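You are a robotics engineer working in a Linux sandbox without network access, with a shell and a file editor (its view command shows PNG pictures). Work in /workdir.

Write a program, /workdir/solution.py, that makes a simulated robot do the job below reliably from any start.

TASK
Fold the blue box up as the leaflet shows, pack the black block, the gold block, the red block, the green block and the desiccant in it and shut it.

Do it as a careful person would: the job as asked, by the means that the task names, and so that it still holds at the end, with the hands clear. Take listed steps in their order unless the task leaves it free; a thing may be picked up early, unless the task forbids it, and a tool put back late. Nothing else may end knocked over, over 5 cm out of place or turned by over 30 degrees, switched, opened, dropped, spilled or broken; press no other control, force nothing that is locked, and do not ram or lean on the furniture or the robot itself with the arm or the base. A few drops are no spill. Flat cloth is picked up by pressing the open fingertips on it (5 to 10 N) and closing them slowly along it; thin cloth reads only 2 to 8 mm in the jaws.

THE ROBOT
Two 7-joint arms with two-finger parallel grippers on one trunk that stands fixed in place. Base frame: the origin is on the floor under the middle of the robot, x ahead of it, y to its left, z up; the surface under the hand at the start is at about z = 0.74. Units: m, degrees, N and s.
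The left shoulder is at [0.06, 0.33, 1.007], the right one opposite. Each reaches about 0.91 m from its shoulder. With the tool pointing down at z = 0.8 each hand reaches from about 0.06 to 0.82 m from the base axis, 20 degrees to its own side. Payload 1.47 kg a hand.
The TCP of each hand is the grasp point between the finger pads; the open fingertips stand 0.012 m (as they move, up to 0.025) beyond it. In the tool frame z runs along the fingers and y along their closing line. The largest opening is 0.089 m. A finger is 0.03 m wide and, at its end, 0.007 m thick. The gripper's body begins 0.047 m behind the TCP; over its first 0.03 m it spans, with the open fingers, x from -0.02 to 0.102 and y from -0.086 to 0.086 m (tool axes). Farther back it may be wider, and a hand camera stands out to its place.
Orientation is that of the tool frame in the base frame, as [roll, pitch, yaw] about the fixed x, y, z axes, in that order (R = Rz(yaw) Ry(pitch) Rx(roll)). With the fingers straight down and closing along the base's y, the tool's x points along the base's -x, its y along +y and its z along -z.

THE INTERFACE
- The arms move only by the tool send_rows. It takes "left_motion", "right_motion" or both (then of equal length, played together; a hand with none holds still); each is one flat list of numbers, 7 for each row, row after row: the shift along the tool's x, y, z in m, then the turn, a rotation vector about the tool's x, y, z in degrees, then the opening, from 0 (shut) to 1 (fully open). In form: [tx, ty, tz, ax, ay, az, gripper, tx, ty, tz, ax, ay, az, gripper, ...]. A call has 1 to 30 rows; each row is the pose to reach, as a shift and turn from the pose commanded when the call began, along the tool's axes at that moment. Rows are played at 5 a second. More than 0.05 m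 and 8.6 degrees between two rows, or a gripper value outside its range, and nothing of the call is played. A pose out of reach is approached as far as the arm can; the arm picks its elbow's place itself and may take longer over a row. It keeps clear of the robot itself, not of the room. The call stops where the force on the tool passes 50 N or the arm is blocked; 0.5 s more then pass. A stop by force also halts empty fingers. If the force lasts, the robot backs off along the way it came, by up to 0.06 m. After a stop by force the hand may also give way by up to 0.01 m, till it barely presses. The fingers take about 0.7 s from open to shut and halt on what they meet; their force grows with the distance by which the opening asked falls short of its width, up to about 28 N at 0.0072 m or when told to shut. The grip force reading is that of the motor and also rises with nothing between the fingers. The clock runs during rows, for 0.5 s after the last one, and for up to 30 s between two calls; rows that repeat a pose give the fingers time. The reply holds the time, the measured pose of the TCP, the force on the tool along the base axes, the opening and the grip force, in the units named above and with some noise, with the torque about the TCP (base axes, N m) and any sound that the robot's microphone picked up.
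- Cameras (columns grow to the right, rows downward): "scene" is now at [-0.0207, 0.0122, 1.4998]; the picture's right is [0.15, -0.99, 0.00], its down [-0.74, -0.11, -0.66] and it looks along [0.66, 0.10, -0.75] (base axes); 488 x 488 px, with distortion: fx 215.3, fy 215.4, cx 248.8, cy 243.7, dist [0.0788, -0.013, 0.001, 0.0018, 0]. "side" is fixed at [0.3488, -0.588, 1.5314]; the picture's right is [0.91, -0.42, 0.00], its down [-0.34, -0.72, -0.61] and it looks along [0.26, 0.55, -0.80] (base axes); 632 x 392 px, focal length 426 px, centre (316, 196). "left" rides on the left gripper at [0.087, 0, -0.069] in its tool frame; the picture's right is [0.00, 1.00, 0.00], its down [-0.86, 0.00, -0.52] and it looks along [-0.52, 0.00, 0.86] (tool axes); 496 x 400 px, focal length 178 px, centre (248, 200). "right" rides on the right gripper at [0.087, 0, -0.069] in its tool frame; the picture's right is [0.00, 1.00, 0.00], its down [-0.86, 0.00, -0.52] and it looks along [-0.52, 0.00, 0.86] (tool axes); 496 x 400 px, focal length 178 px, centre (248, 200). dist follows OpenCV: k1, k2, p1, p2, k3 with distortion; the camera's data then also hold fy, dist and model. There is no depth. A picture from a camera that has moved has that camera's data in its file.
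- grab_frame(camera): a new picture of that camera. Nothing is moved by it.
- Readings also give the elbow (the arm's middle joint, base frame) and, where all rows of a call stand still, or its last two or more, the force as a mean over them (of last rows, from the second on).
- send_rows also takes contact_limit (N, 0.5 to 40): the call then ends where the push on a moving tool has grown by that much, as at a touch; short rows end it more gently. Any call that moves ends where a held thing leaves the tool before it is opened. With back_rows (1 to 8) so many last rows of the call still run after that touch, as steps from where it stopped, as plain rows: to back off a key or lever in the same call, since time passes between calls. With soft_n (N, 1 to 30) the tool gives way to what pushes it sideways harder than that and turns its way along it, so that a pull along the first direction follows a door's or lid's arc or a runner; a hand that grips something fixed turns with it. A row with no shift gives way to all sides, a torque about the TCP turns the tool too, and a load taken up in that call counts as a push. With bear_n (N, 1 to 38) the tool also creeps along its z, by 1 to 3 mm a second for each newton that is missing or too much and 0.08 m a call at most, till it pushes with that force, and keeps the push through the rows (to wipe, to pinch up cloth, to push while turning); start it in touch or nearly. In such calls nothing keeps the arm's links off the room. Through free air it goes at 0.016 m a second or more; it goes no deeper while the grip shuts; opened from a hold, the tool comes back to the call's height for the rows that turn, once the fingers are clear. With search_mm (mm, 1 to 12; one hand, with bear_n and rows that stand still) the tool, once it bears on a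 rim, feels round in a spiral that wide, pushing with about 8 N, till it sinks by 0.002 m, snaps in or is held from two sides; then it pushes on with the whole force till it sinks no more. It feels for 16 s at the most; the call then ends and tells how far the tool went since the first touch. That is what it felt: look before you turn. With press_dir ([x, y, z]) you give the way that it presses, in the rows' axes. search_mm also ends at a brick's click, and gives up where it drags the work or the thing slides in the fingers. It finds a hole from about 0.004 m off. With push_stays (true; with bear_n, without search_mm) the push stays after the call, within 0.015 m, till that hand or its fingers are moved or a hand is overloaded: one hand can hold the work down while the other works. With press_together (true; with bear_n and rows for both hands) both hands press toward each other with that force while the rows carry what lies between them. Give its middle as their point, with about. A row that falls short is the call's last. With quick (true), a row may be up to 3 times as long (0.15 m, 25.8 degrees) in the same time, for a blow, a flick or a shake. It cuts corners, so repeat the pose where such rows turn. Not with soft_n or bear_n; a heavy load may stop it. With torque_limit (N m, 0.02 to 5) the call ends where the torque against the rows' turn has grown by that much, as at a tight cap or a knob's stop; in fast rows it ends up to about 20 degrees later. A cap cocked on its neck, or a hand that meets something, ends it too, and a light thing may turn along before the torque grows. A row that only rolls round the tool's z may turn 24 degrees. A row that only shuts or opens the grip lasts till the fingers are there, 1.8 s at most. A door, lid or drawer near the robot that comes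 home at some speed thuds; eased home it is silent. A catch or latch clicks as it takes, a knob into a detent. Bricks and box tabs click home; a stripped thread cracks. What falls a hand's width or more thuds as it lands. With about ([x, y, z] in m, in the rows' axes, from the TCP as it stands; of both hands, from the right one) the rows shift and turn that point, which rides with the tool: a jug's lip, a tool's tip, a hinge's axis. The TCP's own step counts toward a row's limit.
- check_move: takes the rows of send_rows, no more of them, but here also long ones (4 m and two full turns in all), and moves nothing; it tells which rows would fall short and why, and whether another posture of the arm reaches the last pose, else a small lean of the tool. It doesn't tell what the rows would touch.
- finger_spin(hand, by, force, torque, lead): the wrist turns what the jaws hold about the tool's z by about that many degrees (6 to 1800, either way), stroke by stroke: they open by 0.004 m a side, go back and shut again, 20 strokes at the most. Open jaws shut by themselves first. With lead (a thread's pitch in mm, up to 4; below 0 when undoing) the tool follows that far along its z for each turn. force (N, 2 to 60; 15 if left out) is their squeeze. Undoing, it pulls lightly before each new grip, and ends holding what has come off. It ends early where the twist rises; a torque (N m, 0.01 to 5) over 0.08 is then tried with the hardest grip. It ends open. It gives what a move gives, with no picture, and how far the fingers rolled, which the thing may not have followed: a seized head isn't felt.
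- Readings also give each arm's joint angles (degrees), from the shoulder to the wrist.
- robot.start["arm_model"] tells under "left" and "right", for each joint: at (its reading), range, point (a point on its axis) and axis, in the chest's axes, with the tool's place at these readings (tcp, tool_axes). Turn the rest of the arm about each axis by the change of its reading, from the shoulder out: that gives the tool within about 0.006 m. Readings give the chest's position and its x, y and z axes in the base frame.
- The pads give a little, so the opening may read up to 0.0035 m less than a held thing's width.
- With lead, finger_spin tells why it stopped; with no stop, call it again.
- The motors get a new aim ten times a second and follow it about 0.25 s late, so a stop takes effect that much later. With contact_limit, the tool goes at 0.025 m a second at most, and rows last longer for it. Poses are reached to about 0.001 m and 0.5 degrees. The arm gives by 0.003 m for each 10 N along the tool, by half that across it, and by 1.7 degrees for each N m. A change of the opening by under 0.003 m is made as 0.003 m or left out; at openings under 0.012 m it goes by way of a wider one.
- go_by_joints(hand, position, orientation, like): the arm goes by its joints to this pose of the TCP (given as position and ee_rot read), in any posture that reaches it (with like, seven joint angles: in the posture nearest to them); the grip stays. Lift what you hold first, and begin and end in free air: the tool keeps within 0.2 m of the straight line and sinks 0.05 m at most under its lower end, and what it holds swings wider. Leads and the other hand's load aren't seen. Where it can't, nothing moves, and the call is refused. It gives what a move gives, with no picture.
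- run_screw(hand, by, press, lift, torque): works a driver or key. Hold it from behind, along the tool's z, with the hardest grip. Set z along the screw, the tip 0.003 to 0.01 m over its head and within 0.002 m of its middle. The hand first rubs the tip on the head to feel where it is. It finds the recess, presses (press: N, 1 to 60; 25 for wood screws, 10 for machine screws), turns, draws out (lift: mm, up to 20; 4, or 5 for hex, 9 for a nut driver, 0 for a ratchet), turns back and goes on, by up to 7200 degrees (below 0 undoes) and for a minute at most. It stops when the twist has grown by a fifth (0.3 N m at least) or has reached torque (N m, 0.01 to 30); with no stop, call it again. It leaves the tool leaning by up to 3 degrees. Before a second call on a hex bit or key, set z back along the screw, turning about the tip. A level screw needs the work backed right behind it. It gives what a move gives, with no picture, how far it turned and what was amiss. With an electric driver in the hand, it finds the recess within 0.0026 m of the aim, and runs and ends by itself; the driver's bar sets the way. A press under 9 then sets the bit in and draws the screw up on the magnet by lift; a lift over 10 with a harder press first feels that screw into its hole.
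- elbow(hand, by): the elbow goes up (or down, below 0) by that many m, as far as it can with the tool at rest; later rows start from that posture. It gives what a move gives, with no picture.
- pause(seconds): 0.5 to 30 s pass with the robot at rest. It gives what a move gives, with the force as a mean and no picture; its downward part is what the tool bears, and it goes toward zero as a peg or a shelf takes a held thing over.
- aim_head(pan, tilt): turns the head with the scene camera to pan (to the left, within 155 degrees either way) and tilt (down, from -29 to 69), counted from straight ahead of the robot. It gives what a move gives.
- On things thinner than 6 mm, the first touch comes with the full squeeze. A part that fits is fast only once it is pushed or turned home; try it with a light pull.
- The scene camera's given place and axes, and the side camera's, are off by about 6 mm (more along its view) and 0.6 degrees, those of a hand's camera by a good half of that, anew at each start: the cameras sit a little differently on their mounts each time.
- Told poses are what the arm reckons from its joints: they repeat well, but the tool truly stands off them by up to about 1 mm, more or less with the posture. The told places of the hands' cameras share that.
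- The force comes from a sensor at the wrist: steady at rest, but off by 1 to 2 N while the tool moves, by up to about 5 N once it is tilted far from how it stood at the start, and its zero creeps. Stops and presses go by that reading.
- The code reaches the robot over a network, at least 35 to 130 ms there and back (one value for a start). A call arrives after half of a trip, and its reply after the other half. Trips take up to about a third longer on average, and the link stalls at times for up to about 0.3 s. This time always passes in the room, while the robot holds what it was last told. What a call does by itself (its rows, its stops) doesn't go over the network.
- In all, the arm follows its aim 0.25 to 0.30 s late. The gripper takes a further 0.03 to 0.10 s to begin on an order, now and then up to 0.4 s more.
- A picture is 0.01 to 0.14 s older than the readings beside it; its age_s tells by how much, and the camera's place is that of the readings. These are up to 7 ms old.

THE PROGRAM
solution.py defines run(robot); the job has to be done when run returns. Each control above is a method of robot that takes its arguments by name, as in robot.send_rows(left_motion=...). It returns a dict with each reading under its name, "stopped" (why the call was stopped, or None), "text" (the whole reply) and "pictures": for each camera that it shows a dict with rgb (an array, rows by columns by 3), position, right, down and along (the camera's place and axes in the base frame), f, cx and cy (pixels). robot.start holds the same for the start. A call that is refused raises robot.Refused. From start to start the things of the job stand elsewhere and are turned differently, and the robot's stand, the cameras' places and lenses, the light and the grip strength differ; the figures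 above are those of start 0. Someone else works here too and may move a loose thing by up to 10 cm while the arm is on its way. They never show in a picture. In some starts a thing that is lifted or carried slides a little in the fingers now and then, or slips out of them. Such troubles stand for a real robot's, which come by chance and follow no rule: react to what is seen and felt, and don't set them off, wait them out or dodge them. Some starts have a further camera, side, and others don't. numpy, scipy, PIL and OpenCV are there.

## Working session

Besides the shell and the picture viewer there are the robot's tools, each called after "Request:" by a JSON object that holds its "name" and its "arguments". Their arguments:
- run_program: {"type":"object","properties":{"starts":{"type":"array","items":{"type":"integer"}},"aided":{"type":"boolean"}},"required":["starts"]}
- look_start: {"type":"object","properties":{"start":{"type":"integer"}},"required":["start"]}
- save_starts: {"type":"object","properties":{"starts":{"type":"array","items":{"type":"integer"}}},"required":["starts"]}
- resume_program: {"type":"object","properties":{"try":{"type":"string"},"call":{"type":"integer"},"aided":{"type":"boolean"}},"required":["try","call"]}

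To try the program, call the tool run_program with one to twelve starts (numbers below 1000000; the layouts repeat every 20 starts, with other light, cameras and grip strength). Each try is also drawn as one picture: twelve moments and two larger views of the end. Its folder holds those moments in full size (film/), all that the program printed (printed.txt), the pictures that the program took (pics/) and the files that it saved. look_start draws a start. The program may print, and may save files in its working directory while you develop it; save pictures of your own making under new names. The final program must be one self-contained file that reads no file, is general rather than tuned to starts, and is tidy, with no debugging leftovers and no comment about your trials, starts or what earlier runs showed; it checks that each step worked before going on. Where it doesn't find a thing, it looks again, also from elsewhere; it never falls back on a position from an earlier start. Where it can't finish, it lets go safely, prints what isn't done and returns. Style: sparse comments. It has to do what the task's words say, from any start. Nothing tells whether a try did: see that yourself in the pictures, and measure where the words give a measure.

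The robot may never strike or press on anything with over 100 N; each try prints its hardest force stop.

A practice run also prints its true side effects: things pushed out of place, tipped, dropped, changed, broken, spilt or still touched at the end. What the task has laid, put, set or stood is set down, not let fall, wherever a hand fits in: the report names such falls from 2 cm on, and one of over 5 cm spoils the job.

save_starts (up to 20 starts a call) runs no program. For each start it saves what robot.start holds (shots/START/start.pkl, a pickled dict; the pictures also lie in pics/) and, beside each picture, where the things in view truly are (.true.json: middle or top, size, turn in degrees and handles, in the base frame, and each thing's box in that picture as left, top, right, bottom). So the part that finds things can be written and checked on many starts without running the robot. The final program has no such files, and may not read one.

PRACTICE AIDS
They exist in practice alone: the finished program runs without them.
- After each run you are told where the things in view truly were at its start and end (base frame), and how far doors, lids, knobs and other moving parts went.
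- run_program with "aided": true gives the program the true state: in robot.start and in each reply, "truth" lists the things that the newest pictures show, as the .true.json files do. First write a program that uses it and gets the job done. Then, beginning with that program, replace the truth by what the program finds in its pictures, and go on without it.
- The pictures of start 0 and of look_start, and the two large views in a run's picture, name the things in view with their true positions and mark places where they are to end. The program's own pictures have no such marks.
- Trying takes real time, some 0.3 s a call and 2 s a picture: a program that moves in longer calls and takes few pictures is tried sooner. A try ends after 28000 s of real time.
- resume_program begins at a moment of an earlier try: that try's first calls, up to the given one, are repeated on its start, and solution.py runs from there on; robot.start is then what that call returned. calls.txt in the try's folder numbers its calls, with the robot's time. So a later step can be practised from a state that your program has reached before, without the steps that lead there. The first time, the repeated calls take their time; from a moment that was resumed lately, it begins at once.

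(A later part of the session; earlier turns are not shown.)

```bash
cd /workdir && ls && cat mk.sh && wc -l *.py old/*.py && cat core.py
```

```text
__pycache__
core.py
dev.py
eyes.py
fold.py
job.py
kin.py
last.sh
lay.py
lib0.py
lid.py
lid2.py
main.py
mk.sh
mont.py
old
pack.py
pack2.py
pics
rect.py
runs
shots
solution.py
st.py
start0
steps.py
t1.py
t2.py
t3.py
t_common.py
t_plan.py
things.py
v
#!/bin/bash
cd /workdir; touch lid2.py pack2.py; cat core.py eyes.py things.py job.py dev.py fold.py lid2.py pack2.py main.py ${1:-} > solution.py; python3 -m py_compile solution.py && echo built
   260 core.py
    37 dev.py
   235 eyes.py
   261 fold.py
   109 job.py
    21 kin.py
    13 lay.py
    98 lib0.py
   127 lid.py
     0 lid2.py
    53 main.py
    14 mont.py
    80 pack.py
     0 pack2.py
    28 rect.py
  1090 solution.py
    24 st.py
   238 steps.py
    12 t1.py
    29 t2.py
    21 t3.py
    13 t_common.py
    18 t_plan.py
   135 things.py
   205 old/core.py
    30 old/dev.py
   127 old/lid.py
    80 old/pack.py
    24 old/st.py
   238 old/steps.py
  3620 total
"""Folds the blue roll-end box from its flat blank, packs it and shuts it.

Lengths are in mm. Most places are given in the box's frame: the origin is under the middle of its
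base, u (x) runs across it away from the robot, v (y) toward its front wall, and z up from the bench.
"""
import re
import numpy as np
import cv2
from scipy.optimize import least_squares
from scipy.spatial.transform import Rotation as Rot

HANDS = ('left', 'right')
OTHER = {'left': 'right', 'right': 'left'}
OWN = {'left': 1, 'right': -1}
X, Y, Z = np.eye(3)
STROKE = 88.8


class Mishap(Exception):
    """A step went wrong and may be tried again."""


class Failed(Exception):
    """The job can't be finished."""


def vec(*a):
    return np.array(a, float)


def cos(a):
    return np.cos(np.radians(a))


def sin(a):
    return np.sin(np.radians(a))


def bearing(p):
    return np.degrees(np.arctan2(p[1], p[0]))


def wrap(a, period=360.):
    return (a + period / 2) % period - period / 2


def turn(axis, deg):
    return Rot.from_rotvec(np.radians(deg) * np.asarray(axis, float)).as_matrix()


# ---------------------------------------------------------------- the hands

def tool(cam, lean=0., toward=0.):
    """Fingers down, camera at azimuth cam, wrist leaning toward an azimuth."""
    return turn(vec(-sin(toward), cos(toward), 0), lean) @ turn(Z, cam) @ np.diag([1., -1, -1])


def tip_length(g):
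    """How far the fingertips stand beyond the TCP at an opening."""
    return np.sqrt(52.5 ** 2 - (44.4 * g - 9.7) ** 2) - 27.4


def pad(point, R, g, side):
    """Way point that puts the end of the pad on the given side at a point."""
    y = R[:, 1] * np.sign(R[:, 1] @ side)
    return np.asarray(point, float) - y * g * STROKE / 2, R, g


def hand_points(width):
    """Points on the outline of a hand, in the tool's axes from its tip."""
    s = np.arange(0, 80, 5.)
    out = width / 2 + np.interp(s, (0, 18, 22, 40, 46, 52, 61), (6.7, 6.7, 12.5, 13, 20, 30, 38))
    points = [(x, side * y, -d) for d, y in zip(s, out) for side in (-1, 1) for x in (-15, -5, 5, 15)]
    points += [(x, side * width / 2, 0) for side in (-1, 1) for x in (-15, 0, 15)]
    for d in np.arange(60, 260, 12.):
        a, b = np.interp(d, (60, 90, 160), (22, 24, 48)), np.interp(d, (60, 90, 110), (45, 58, 48))
        points += [(a * np.clip(1.2 * cos(t), -1, 1), b * sin(t), -d) for t in range(0, 360, 30)]
    points += [(x, y, -d) for x in (72, 87, 102) for y in (-16, 0, 16) for d in (70, 85, 102)]
    points += [(x, 0, -d) for x, d in ((65, 105), (55, 120), (45, 135))]
    return np.array(points, float)


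class Arms:
    """Moves the fingertips through way points (tip, axes, opening) in a movable frame."""

    def __init__(self, robot):
        self.robot, self.last, self.heard = robot, robot.start, ''
        self.origin, self.axes = np.zeros(3), np.eye(3)
        self.aim = {h: self.measured(h) for h in HANDS}
        self.grip = {h: min(1., self.width(h) / STROKE) for h in HANDS}
        self.zero = {h: np.zeros(3) for h in HANDS}
        chest, axes = np.array(self.last['chest position']), np.array(self.last['chest axes'])
        self.shoulder = {h: 1000 * (chest + axes.T @ self.last['arm_model'][h]['point'][0]) for h in HANDS}

    def call(self, name, **args):
        try:
            self.last = getattr(self.robot, name)(**args)
        except self.robot.Refused as refusal:
            raise Mishap(str(refusal))
        self.heard += ' '.join(re.findall(r'heard: (.*)', self.last['text']))

    def measured(self, h):
        return (1000 * np.array(self.last[h + '_position']),
                Rot.from_euler('xyz', self.last[h + '_ee_rot'], degrees=True).as_matrix())

    def width(self, h):
        return 1000 * self.last[h + '_width']

    def force(self, h):
        return self.axes.T @ (np.array(self.last[h + '_ft_force']) - self.zero[h])

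    def tare(self, *hands):
        """In free air: take the pose as read for the pose commanded, and zero the force."""
        for h in hands:
            self.aim[h] = self.measured(h)
            self.zero[h] = np.array(self.last[h + '_ft_force'])

    def inside(self, point):
        return self.axes.T @ (point - self.origin)

    def local(self, p, R, g):
        return self.inside(p + R[:, 2] * tip_length(g)), self.axes.T @ R, g

    def way(self, h, measured=False):
        return self.local(*self.measured(h) if measured else self.aim[h], self.grip[h])

    def tip(self, h):
        return self.way(h, True)[0]

    def stretch(self, h, way, frame=None):
        """How far the arm is from being stretched out at a way point."""
        origin, axes = frame or (self.origin, self.axes)
        z = axes @ way[1][:, 2]
        wrist = origin + axes @ way[0] - z * (247 + tip_length(way[2])) - self.shoulder[h]
        return 640 - np.hypot(np.linalg.norm(np.cross(wrist, z), axis=-1) - 76, wrist @ z)

    def poses(self, ways, step, twist):
        paths = {}
        for h, points in ways.items():
            path = [self.way(h)]
            for w in [points] if isinstance(points, tuple) else points:
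                w = [old if new is None else new for new, old in zip(tuple(w) + (None, None), path[-1])]
                path.append((np.asarray(w[0], float), w[1], w[2]))
            paths[h] = path
        count = max(map(len, paths.values()))
        out = {h: [] for h in paths}
        for i in range(1, count):
            legs = {h: (p[min(i - 1, len(p) - 1)], p[min(i, len(p) - 1)]) for h, p in paths.items()}
            spin = {h: Rot.from_matrix(a[1].T @ b[1]).as_rotvec() for h, (a, b) in legs.items()}
            n = max(max(np.linalg.norm(b[0] - a[0]) / step, np.degrees(np.linalg.norm(spin[h])) / twist,
                        abs(b[2] - a[2]) / 0.25) for h, (a, b) in legs.items())
            if n < 1e-3 and i < count - 1:
                continue
            n = max(1, int(np.ceil(n - 1e-6)))
            for h, (a, b) in legs.items():
                for t in np.arange(1, n + 1) / n:
                    R = a[1] @ Rot.from_rotvec(spin[h] * t).as_matrix()
                    g = a[2] + (b[2] - a[2]) * t
                    p = a[0] + (b[0] - a[0]) * t - R[:, 2] * tip_length(g)
                    out[h].append((self.origin + self.axes @ p, self.axes @ R, g))
        return out

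    def rows(self, h, poses):
        p0, R0 = self.aim[h]
        return [float(x) for p, R, g in poses for x in
                (*R0.T @ (p - p0) / 1000, *Rot.from_matrix(R0.T @ R).as_rotvec(degrees=True), np.clip(g, 0, 1))]

    def go(self, step=35., twist=8., rest=0, carrying=False, slack=4., **ways):
        """Plays the ways of one hand or both; a stop, or falling short by more than slack, is a mishap."""
        poses = {h: p + p[-1:] * rest for h, p in self.poses(ways, step, twist).items()}
        while any(poses.values()):
            part = {h: p[:24] for h, p in poses.items()}
            self.call('send_rows', **{h + '_motion': self.rows(h, p) for h, p in part.items()})
            stop = self.last['stopped']
            row = re.search(r'row (\d+)', stop or '')
            for h, p in part.items():
                played = min(int(row.group(1)) if row else 24, len(p))
                short = re.search(h + r' hand out of reach.*', self.last['text'])
                self.aim[h] = self.measured(h) if stop or short else p[-1][:2]
                self.grip[h] = p[played - 1][2]
                poses[h] = poses[h][played:] or (p[-1:] if stop else [])
            if stop and (carrying or 'held thing' not in stop):
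                raise Mishap(stop)
            if 1000 * max(map(float, re.findall(r'short by ([\d.]+) m', self.last['text'])), default=0) > slack:
                raise Mishap('a hand fell short of its aim')

    def shift(self, h, by, g=None, **args):
        self.go(**{h: (self.way(h)[0] + by, None, g)}, **args)

    def wait(self, seconds=0.5):
        self.call('pause', seconds=seconds)

    def posture(self, h, R):
        """The tool's tilt, and the camera's azimuth in the base frame as the wrist has to count it."""
        tilt = Rot.align_vectors([-R[:, 2]], [Z])[0]
        cam = bearing(self.axes @ tilt.inv().as_matrix() @ R[:, 0])
        return np.append(tilt.as_rotvec(), wrap(cam + 25 * OWN[h]) - 25 * OWN[h])

    def swing(self, h, R):
        """Orientations on the way to R that turn the camera round as the wrist allows."""
        ends = self.posture(h, self.way(h)[1]), self.posture(h, R)
        return [Rot.from_rotvec(e[:3]).as_matrix() @ self.axes.T @ tool(e[3]) for e in np.linspace(*ends, 5)[1:]]

    def wound(self, h):
        """Whether the shoulder is bent the way in which its first joint ends before the arm is stretched."""
        q = self.last[h + '_joint angles']
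        return q[1] < 0 and (abs(q[0]) > 50 or q[1] < -8) or abs(q[4]) > 130

    def unwind(self, h):
        side, height = OWN[h], max(self.measured(h)[0][2], self.origin[2] + 220)
        cam = np.clip(self.posture(h, self.way(h)[1])[3], -90, 90)
        spot = vec(*(self.shoulder[h] + vec(440, side * 30, 0))[:2], height)
        p, R = self.way(h)[0], self.swing(h, self.axes.T @ tool(cam))
        p, goal = vec(*p[:2], height - self.origin[2]), self.inside(spot)
        self.go(**{h: [(p,)] + [(p + (goal - p) * (i + 1) / 4, Q) for i, Q in enumerate(R)]}, step=45, slack=60)
        self.call('go_by_joints', hand=h, position=list((spot + vec(70, 0, -30)) / 1000),
                  orientation=[180., 0., float(cam)], like=[-4., 12., 0., 105., 0., 62., float(side * cam - 4)])
        self.tare(h)

    def travel(self, height=130., far=(), **goals):
        """Takes hands up, over and to a point above their goals, keeping them apart while they turn."""
        self.go(**{h: (vec(*self.way(h)[0][:2], max(self.way(h)[0][2], height)),) for h in HANDS}, step=45, slack=60)
        goals = {h: goals.get(h, self.way(h)) for h in HANDS}
        for h in HANDS:
            if self.wound(h) and (h in far or self.stretch(h, goals[h]) < 150):
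                self.unwind(h)
        middle = sum(g[0][1] for g in goals.values()) / 2
        ways = {}
        for h in HANDS:
            a, (b, R, g) = self.way(h)[0], goals[h]
            b = vec(*b[:2], max(b[2], height))
            c, d = (vec(p[0], middle + OWN[h] * max(OWN[h] * (p[1] - middle), 140), p[2]) for p in (a, b))
            ways[h] = [(c,)] + [(c + (d - c) * (i + 1) / 4, Q, g) for i, Q in enumerate(self.swing(h, R))] + [(b,)]
        self.go(**ways, step=45, twist=8.4, rest=1, slack=60)
        self.tare(*HANDS)

    def lower(self, h, way, **args):
        """Goes to a way point, slowly over the last stretch."""
        p = self.way(h)[0]
        gap = np.linalg.norm(way[0] - p)
        near = [(way[0] + (p - way[0]) * d / gap,) + tuple(way[1:]) for d in (36, 16, 6) if d < gap]
        self.go(**{h: near + [way]}, rest=1, **args)

    def press(self, h, point, R, force=25., bias=(0, 0, 0), g=0.):
        """Bears down on the card at a point, with no sideways drag but bias."""
        point = np.asarray(point, float) + Z * (15 * abs(R[2, 0]) + 5 * abs(R[2, 1]))
        self.lower(h, (point + Z * 8, R, g))
        self.tare(h)
        self.go(**{h: (point - Z * 2, R, g)}, step=5, rest=1)
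        for goal in (0.6 * force,) + (force,) * 5:
            f = self.force(h) + np.asarray(bias) * goal / force
            more = goal - f[2]
            drag = f * (1 + max(more, 0) / max(f[2], 8.))
            if goal == force and abs(more) < 2.5 and np.hypot(*f[:2]) < 2.5:
                break
            self.shift(h, vec(*np.clip(0.7 * drag[:2], -8, 8), -np.clip(more / 2.2, -5, 5)), rest=1)

    def release(self, h, up=90):
        self.go(**{h: (self.tip(h) + Z * 2,)}, step=4)
        self.shift(h, Z * up, slack=30)
```

```bash
cd /workdir && cat eyes.py things.py
```

```text
# ---------------------------------------------------------------- the blank as a hinged model

SIDE = {1: 'far', -1: 'near'}
END = {1: 'front', -1: 'back'}


def blank():
    """Each panel's parent and flat outline, which begins with its crease. u runs across, v to the front."""
    strip = lambda a, b, root, end: [(-root, a), (root, a), (end, b), (-end, b)]
    panels = {'base': (None, strip(-86.5, 86.5, 81.5, 81.5)),
              'front wall': ('base', strip(86.5, 136, 82, 82)),
              'wall top': ('front wall', strip(136, 143, 82, 82)),
              'inner wall': ('wall top', strip(143, 190.5, 78.5, 76)),
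              'back wall': ('base', strip(-86.5, -135.5, 81.5, 81.5)),
              'lid': ('back wall', strip(-135.5, -298.5, 77.5, 77.5)),
              'flap': ('lid', strip(-298.5, -340, 73, 61))}
    for s, side in SIDE.items():
        for name, parent, outline in (
                (' side', 'base', [(81.5, -83.5), (81.5, 84.5), (129.5, 84.5), (129.5, -83.5)]),
                (' front ear', side + ' side', [(84.5, 84.5), (128.5, 84.5), (128.5, 124), (118, 144), (84.5, 144)]),
                (' back ear', side + ' side', [(84.5, -83.5), (128.5, -83.5), (128.5, -119), (118.5, -139), (84.5, -139)]),
                (' wing', 'lid', [(77.5, -141), (77.5, -291), (118.5, -276), (118.5, -185), (106, -162), (92, -149)])):
            panels[side + name] = parent, [(s * u, v) for u, v in outline]
    return panels


class Panel:
    def __init__(self, parent, outline):
        self.parent = parent
        self.corners = np.c_[outline, np.full(len(outline), 1.5)]
        self.edges = np.roll(self.corners, -1, 0) - self.corners
        normals = np.cross(self.edges, Z) / np.linalg.norm(self.edges, axis=1)[:, None]
        self.normals = normals * np.sign(normals[0] @ (self.corners[0] - self.corners.mean(0)))
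        self.limits = (self.normals * self.corners).sum(1)
        self.axis = np.cross(Z, self.normals[0])
        rim = [(c + e * t, n) for c, e, n in zip(self.corners, self.edges, self.normals)
               for t in np.linspace(0, 1, int(np.linalg.norm(e) / 6) + 2)[1:-1]]
        self.rim, self.outward = np.array(rim).transpose(1, 0, 2)

    def holds(self, points):
        return (points @ self.normals.T <= self.limits).all(1)


PANELS = {name: Panel(*shape) for name, shape in blank().items()}
for _panel in PANELS.values():
    _panel.cut = ~np.any([p.holds(_panel.rim + 3.5 * _panel.outward) for p in PANELS.values()], 0)


def frames(state):
    """Turn and shift that take each panel from the flat blank to where it is."""
    out = {'base': (turn(Z, state['yaw']), vec(state['x'], state['y'], state['z']))}
    for name, panel in PANELS.items():
        if panel.parent:
            (R, t), Q = out[panel.parent], turn(panel.axis, state[name])
            out[name] = R @ Q, t + R @ (panel.corners[0] - Q @ panel.corners[0])
    return out


def hits(poses, eye, points, beyond):
    """Which rays from the eye meet a panel before the points, or at all."""
    met = np.zeros(len(points), bool)
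    for name, (R, t) in poses.items():
        start, rays = (eye - t) @ R, (points - eye) @ R
        k = (1.5 - start[2]) / np.where(abs(rays[:, 2]) < 1e-6, 1e-6, rays[:, 2])
        met |= (k > 0) & (beyond | (k < 0.995)) & PANELS[name].holds(start + k[:, None] * rays)
    return met


class View:
    """A picture with its camera; fix is the camera's shift (mm) and turn (degrees) on its mount."""

    def __init__(self, name, picture, width=0., fix=np.zeros(6), wood=None):
        self.name, self.fix, self.wood, self.kinds = name, fix, wood, None
        self.rgb = cv2.GaussianBlur(picture['rgb'].astype(np.float32), (0, 0), 0.6)
        self.told = 1000 * np.array(picture['position']), np.array([picture[k] for k in ('right', 'down', 'along')]).T
        self.f, self.centre = vec(picture['f'], picture.get('fy', picture['f'])), vec(picture['cx'], picture['cy'])
        self.dist = picture.get('dist')
        red, _, blue = self.rgb.transpose(2, 0, 1)
        self.tone = blue - red
        self.blue = np.clip((self.tone / (blue + red + 20) - 0.12) / 0.12, 0, 1)
        self.free = np.ones(red.shape, np.float32)
        if name in HANDS:
            hand = (hand_points(width + 2) + Z * tip_length(width / STROKE) - vec(87, 0, -69)) @ CAMERA_AXES
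            finger = (hand[:, 2] > 20) & (hand_points(0)[:, 2] > -62)
            for side in (-1, 1):
                part = hand[finger & (side * hand[:, 0] > 0)]
                hull = cv2.convexHull((part[:, :2] / part[:, 2:] * self.f + self.centre).astype(np.int32))
                cv2.fillConvexPoly(self.free, hull, 0)
            self.free[int(self.centre[1] + 0.66 * self.f[1]):] = 0
        self.free = cv2.erode(self.free, np.ones((9, 9)), borderValue=0)

    def pose(self):
        p, R = self.told
        return p + R @ self.fix[:3], R @ Rot.from_rotvec(self.fix[3:], degrees=True).as_matrix()

    def project(self, points):
        p, R = self.pose()
        c = (points - p) @ R
        xy = c[..., :2] / np.maximum(c[..., 2:], 1.)
        if self.dist is not None:
            k1, k2, p1, p2, k3 = self.dist
            xy = np.clip(xy, -1.7, 1.7)
            r2 = (xy ** 2).sum(-1, keepdims=True)
            xy = xy * (1 + r2 * (k1 + r2 * (k2 + r2 * k3)) + 2 * (xy @ vec(p2, p1))[..., None]) + r2 * vec(p2, p1)
        return xy * self.f + self.centre - 0.5

    @staticmethod
    def read(image, pixels):
        flat = np.clip(pixels, -9, 9999).astype(np.float32).reshape(len(pixels), -1, 2)
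        return cv2.remap(image, flat, None, cv2.INTER_LINEAR).reshape(pixels.shape[:-1] + image.shape[2:])

    def across(self, points, along, outward):
        """Pixels of edge points and the directions that lead out of the edge there."""
        at = self.project(points)
        tangent = self.project(points + along) - at
        normal = tangent[:, ::-1] * (1, -1) / (np.linalg.norm(tangent, axis=1, keepdims=True) + 1e-9)
        return at, normal * np.sign(((self.project(points + outward) - at) * normal).sum(1, keepdims=True))

    def find_edges(self, image, at, normal, reach):
        """Offsets (pixels) to where the image falls most steeply, and how steeply."""
        steps = np.arange(-reach - 1.5, reach + 1.6, 0.5)
        line = at[:, None] + normal[:, None] * steps[:, None]
        profile = self.read(image, line)
        fall = (profile[:, :-4] - profile[:, 4:]) * (self.read(self.free, line[:, 2:-2]) > 0.9)
        i = 1 + (fall * (1 - 0.35 * (steps[2:-2] / reach) ** 2))[:, 1:-1].argmax(1)
        a, b, c = (fall[np.arange(len(i)), i + k] for k in (-1, 0, 1))
        offset = steps[i + 2] + 0.5 * np.clip(0.5 * (c - a) / np.maximum(2 * b - a - c, 1e-3), -1, 1)
        return offset, b * (np.minimum(a, c) > 0)


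CAMERA_AXES = np.array([[0, 1, 0], [-0.857, 0, -0.515], [-0.515, 0, 0.857]]).T


def outline(view, state, names=PANELS):
    """Points where a blue face should end in a view: panel, flat point, pixel, direction out."""
    poses, eye = frames(state), view.pose()[0]
    parts = []
    for name in names:
        panel, (R, t) = PANELS[name], poses[name]
        seen_from = (eye - t) @ R - panel.rim
        seen_from /= np.linalg.norm(seen_from, axis=1, keepdims=True)
        flat = panel.rim + 1.5 * np.sign(seen_from[:, 2:]) * Z
        cut = panel.cut & ((seen_from * panel.outward).sum(1) > 0.45)
        parts.append((np.full(len(flat), list(PANELS).index(name)), flat, flat @ R.T + t, panel.outward @ R.T,
                      np.cross(panel.outward, Z) @ R.T, cut, abs(seen_from[:, 2])))
    index, flat, points, outward, along, cut, facing = map(np.concatenate, zip(*parts))
    at, normal = view.across(points, along, outward)
    bare = ~hits(poses, eye, points + outward * (3.5 / np.maximum(facing, 0.3))[:, None], True)
    keep = (bare | cut) & (facing > 0.12) & ~hits(poses, eye, points, False) & (view.read(view.free, at) > 0.9)
    return index[keep], flat[keep], at[keep], normal[keep]


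def fit(views, state, loose, calibrate=False, reaches=(9, 5, 3, 2)):
    """Fits the values named in loose (with their spreads) to the edges in the views."""
    names = list(loose)
    cameras = sorted({v.name for v in views}) if calibrate else []
    spread = np.r_[[loose[n] for n in names], np.tile([4, 4, 4, 0.4, 0.4, 0.4], len(cameras))]
    prior = np.r_[[state[n] for n in names], np.zeros(6 * len(cameras))]

    def apply(x):
        values = prior + spread * x
        for v in views:
            if v.name in cameras:
                v.fix = values[len(names) + 6 * cameras.index(v.name):][:6]
        return {**state, **dict(zip(names, values))}

    def misfit(x, scale):
        R, t = map(np.array, zip(*frames(apply(x)).values()))
        off = np.concatenate([((v.project(np.einsum('nij,nj->ni', R[i], flat) + t[i]) - goal) * normal).sum(1)
                              for v, i, flat, goal, normal in matches])
        return np.r_[x, np.sign(off) * scale * np.sqrt(np.log1p((off / scale) ** 2))]

    x, share = np.zeros(len(prior)), 0.
    for reach in reaches:
        matches, count = [], 0
        now = apply(x)
        for v in views:
            i, flat, at, normal = outline(v, now)
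            if len(i):
                offset, fall = v.find_edges(v.tone, at, normal, reach)
                goal = at + normal * offset[:, None]
                good = (fall > 16) & (v.read(v.blue, goal - 2 * normal) > 0.5)
                matches.append((v, i[good], flat[good], goal[good], normal[good]))
                count += len(i)
        if sum(len(m[1]) for m in matches) < 25:
            return state, 0.
        result = least_squares(misfit, x, args=(0.25 * reach,), max_nfev=12)
        x, share = result.x, (abs(result.fun[len(x):]) < 0.62).sum() / count
    return apply(x), share


GRID = np.stack(np.meshgrid(np.arange(100, 1050, 4.), np.arange(-800, 800, 4.), 0., indexing='ij'), -1)[:, :, 0]


def search(views, state, yaws):
    """Where on the table the box, folded as in state, covers the most blue."""
    maps = []
    for v in views:
        pixels = v.project(GRID + Z * (state['z'] + 3))
        maps.append(v.read((v.blue - 0.4 * (v.tone < -25)) * v.free, pixels))
    best = (0., state)
    for yaw in yaws:
        score = 0.
        for v, seen in zip(views, maps):
            eye, shade = v.pose()[0], np.zeros((201, 201), np.float32)
            for name, (R, t) in frames({**state, 'yaw': yaw}).items():
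                rays = PANELS[name].corners @ R.T + t - eye
                ground = eye + rays * (state['z'] + 3 - eye[2]) / np.minimum(rays[:, 2:], -20)
                cv2.fillConvexPoly(shade, np.int32((ground[:, 1::-1] - (state['y'], state['x'])) / 4 + 100.5), 1)
            score = score + cv2.filter2D(seen, -1, shade, borderType=cv2.BORDER_CONSTANT)
        cell = np.unravel_index(score.argmax(), score.shape)
        if score[cell] > best[0]:
            best = score[cell], {**state, 'x': GRID[cell][0], 'y': GRID[cell][1], 'yaw': yaw}
    return best[1], 16 * best[0]


def scan(views, state, name):
    """Turns a crease to where the edges of its panel, and of those on it, show best."""
    names = [name]
    for child, panel in PANELS.items():
        if panel.parent in names:
            names.append(child)

    def support(angle):
        score = 0.
        for v in views:
            _, _, at, normal = outline(v, {**state, name: angle}, names)
            if len(at):
                fall = v.find_edges(v.tone, at, normal, 2)[1]
                score += (np.clip(fall / 30, 0, 1) * v.read(v.blue, at - 3 * normal) - 0.25).sum()
        return score

    return {**state, name: max(np.arange(0, 126, 1. if 'lid' in names else 3.), key=support)}


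# ---------------------------------------------------------------- the bench and the things on it

ITEMS = ('black block', 'gold block', 'red block', 'green block', 'desiccant')
SIZES = dict(zip(ITEMS, [(42, 36)] * 4 + [(36, 28)]))


def ramp(x, low, high):
    return np.clip((x - low) / (high - low), 0, 1)


def colours(view):
    """How much each pixel looks like each thing, judged against the wood of the bench."""
    if not view.kinds:
        red, g, blue = np.log((view.rgb + 8) / (view.wood + 8)).astype(np.float32).transpose(2, 0, 1)
        r, b = red - g, blue - g
        grey = ramp(b, 0.5, 0.38) * ramp(abs(r + 0.12), 0.3, 0.18)
        view.kinds = {'black block': grey * ramp(g, -0.15, -0.45) * ramp(b, 0.03, 0.14),
                      'gold block': ramp(b, -0.1, -0.35) * ramp(abs(r - 0.05), 0.35, 0.2),
                      'red block': ramp(r, 0.25, 0.6) * ramp(b, -0.3, -0.15),
                      'green block': ramp(r, -0.25, -0.6) * ramp(b, 0.2, 0),
                      'desiccant': grey * ramp(g, 0.15, 0.4) * ramp(b, 0.08, 0.18),
                      'wood': ramp(np.hypot(r, b), 0.17, 0.1)}
    return view.kinds


def plan_view(view, image, z):
    """An image as it falls on a level plane, and where the view sees that plane."""
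    pixels = view.project(GRID + Z * z)
    seen = view.read(view.free, pixels)
    return view.read(image, pixels) * seen, seen


def disc(radius, hole=-1):
    distance = 4 * np.hypot(*np.mgrid[-16:17, -16:17])
    inside = np.float32((distance <= radius) & (distance > hole))
    return inside / inside.sum()


def candidates(views, name, z, near):
    """Places where a patch of a thing's colour and size stands free on the bench or in the box."""
    width, height = SIZES[name]
    sums = np.zeros((3,) + GRID.shape[:2], np.float32)
    for v in views:
        kinds = colours(v)
        alike, seen = plan_view(v, kinds[name], z + height)
        sums += alike, plan_view(v, np.maximum(kinds['wood'], v.blue), z + height)[0], seen
    blur = lambda image, kernel: cv2.filter2D(image, -1, kernel)
    top, around = (blur(sums[0], k) / (blur(sums[2], k) + 0.2) for k in (disc(width / 2 - 2), disc(width + 14, width)))
    ground = blur(sums[1], disc(60, 36)) / (blur(sums[2], disc(60, 36)) + 0.2)
    score = (top - around) * ramp(ground, 0.1, 0.4) * (abs(GRID - near - vec(140, -50, 0)) < (340, 520, 1e4)).all(2)
    found = []
    while len(found) < 3 and score.max() > 0.2:
        cell = np.unravel_index(score.argmax(), score.shape)
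        found.append(GRID[cell] + Z * z)
        score[np.linalg.norm(GRID - GRID[cell], axis=2) < 40] = 0
    return found


def rim(name, eye):
    """Points on a thing's outline as seen from the eye, with the directions along and out of it."""
    width, height = SIZES[name]
    if name == 'desiccant':
        out = np.array([(cos(a), sin(a), 0) for a in range(0, 360, 15)])
        return out * width / 2 + Z * height, np.cross(Z, out), out
    half, points = vec(width, width, height) / 2, []
    faces = [s * axis for axis in (X, Y, Z) for s in (1, -1)]
    lit = [(eye - Z * half - f * half) @ f > 0 for f in faces]
    for f, a in zip(faces, lit):
        for g, b in zip(faces, lit):
            if a and not b and f @ g == 0:
                points += [((Z + f + g + np.cross(f, g) * t) * half, np.cross(f, g), f + g) for t in np.linspace(-0.75, 0.75, 6)]
    return np.array(points).transpose(1, 0, 2)


def fit_item(views, name, place, yaw, reaches=(8, 4, 2.5), spread=(15, 15, 0.01, 25)):
    """Fits a thing's outline; gives its foot, its turn and the share of the outline that shows."""
    prior, x, share = np.r_[place, yaw], np.zeros(4), 0.

    def misfit(x, scale):
        now = prior + x * spread
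        off = np.concatenate([((v.project(points @ turn(Z, now[3]).T + now[:3]) - goal) * normal).sum(1)
                              for v, points, goal, normal in matches])
        return np.r_[x, np.sign(off) * scale * np.sqrt(np.log1p((off / scale) ** 2))]

    for reach in reaches:
        now, matches, count = prior + x * spread, [], 0
        R = turn(Z, now[3])
        for v in views:
            points, along, out = rim(name, (v.pose()[0] - now[:3]) @ R)
            at, normal = v.across(points @ R.T + now[:3], along @ R.T, out @ R.T)
            offset, fall = v.find_edges(colours(v)[name], at, normal, reach)
            good = fall > 0.35
            matches.append((v, points[good], (at + normal * offset[:, None])[good], normal[good]))
            count += (v.read(v.free, at) > 0.9).sum()
        if sum(len(m[1]) for m in matches) < 10:
            return place, yaw, 0.
        result = least_squares(misfit, x, args=(0.3 * reach,), max_nfev=10)
        x, share = result.x, (abs(result.fun[4:]) < 0.85).sum() / max(count, 24)
    now = prior + x * spread
    return now[:3], wrap(now[3], 90), share


def find_item(views, name, z, near):
    """A thing's foot and turn, or None."""
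    fits = [fit_item(views, name, place, yaw) for place in candidates(views, name, z, near)
            for yaw in ((0,) if name == 'desiccant' else (0, 30, 60))]
    return max(fits, key=lambda f: f[2], default=(None, 0, 0.))


class Bench:
    """The free top of the bench: its near edge, what bounds it behind, and the room round each place."""

    def __init__(self, views, state, items):
        wood = np.max([plan_view(v, cv2.erode(colours(v)['wood'], np.ones((2, 2))), state['z'])[0] for v in views], 0) > 0.5
        xs, self.ys = GRID[:, 0, 0], GRID[0, :, 1]
        flat = (GRID.reshape(-1, 3) - vec(state['x'], state['y'], 0)) @ turn(Z, state['yaw'])
        card = np.any([p.holds(flat) for p in PANELS.values()], 0).reshape(wood.shape)
        card = cv2.dilate(np.uint8(card), np.ones((5, 5))) > 0
        solid = cv2.morphologyEx(np.uint8(wood), cv2.MORPH_OPEN, np.ones((3, 3))) > 0
        columns = (solid.sum(0) > 12) & (abs(self.ys - state['y']) < 550)
        self.edge = np.percentile(xs[solid.argmax(0)][columns], 25) - 4
        for place, _ in items.values():
            card |= np.linalg.norm(GRID - place * (1, 1, 0), axis=2) < 36
        top = cv2.morphologyEx(np.uint8(solid | card), cv2.MORPH_CLOSE, np.ones((7, 7))) > 0
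        behind = ~top & (xs > self.edge + 200)[:, None]
        self.wall = np.where(columns & behind.any(0), xs[behind.argmax(0)], 2000.)
        self.map = wood | card | (xs < self.edge + 10)[:, None]
        self.map = cv2.morphologyEx(np.uint8(self.map), cv2.MORPH_OPEN, np.ones((2, 2)))
        self.map = 4 * (cv2.distanceTransform(self.map, cv2.DIST_L2, 5) - cv2.distanceTransform(1 - self.map, cv2.DIST_L2, 5))

    def room(self, points):
        """Distance from points to the nearest thing lying on the bench, other than the things to pack."""
        return View.read(self.map, (points[..., 1::-1] - GRID[0, 0, 1::-1]) / 4)
```

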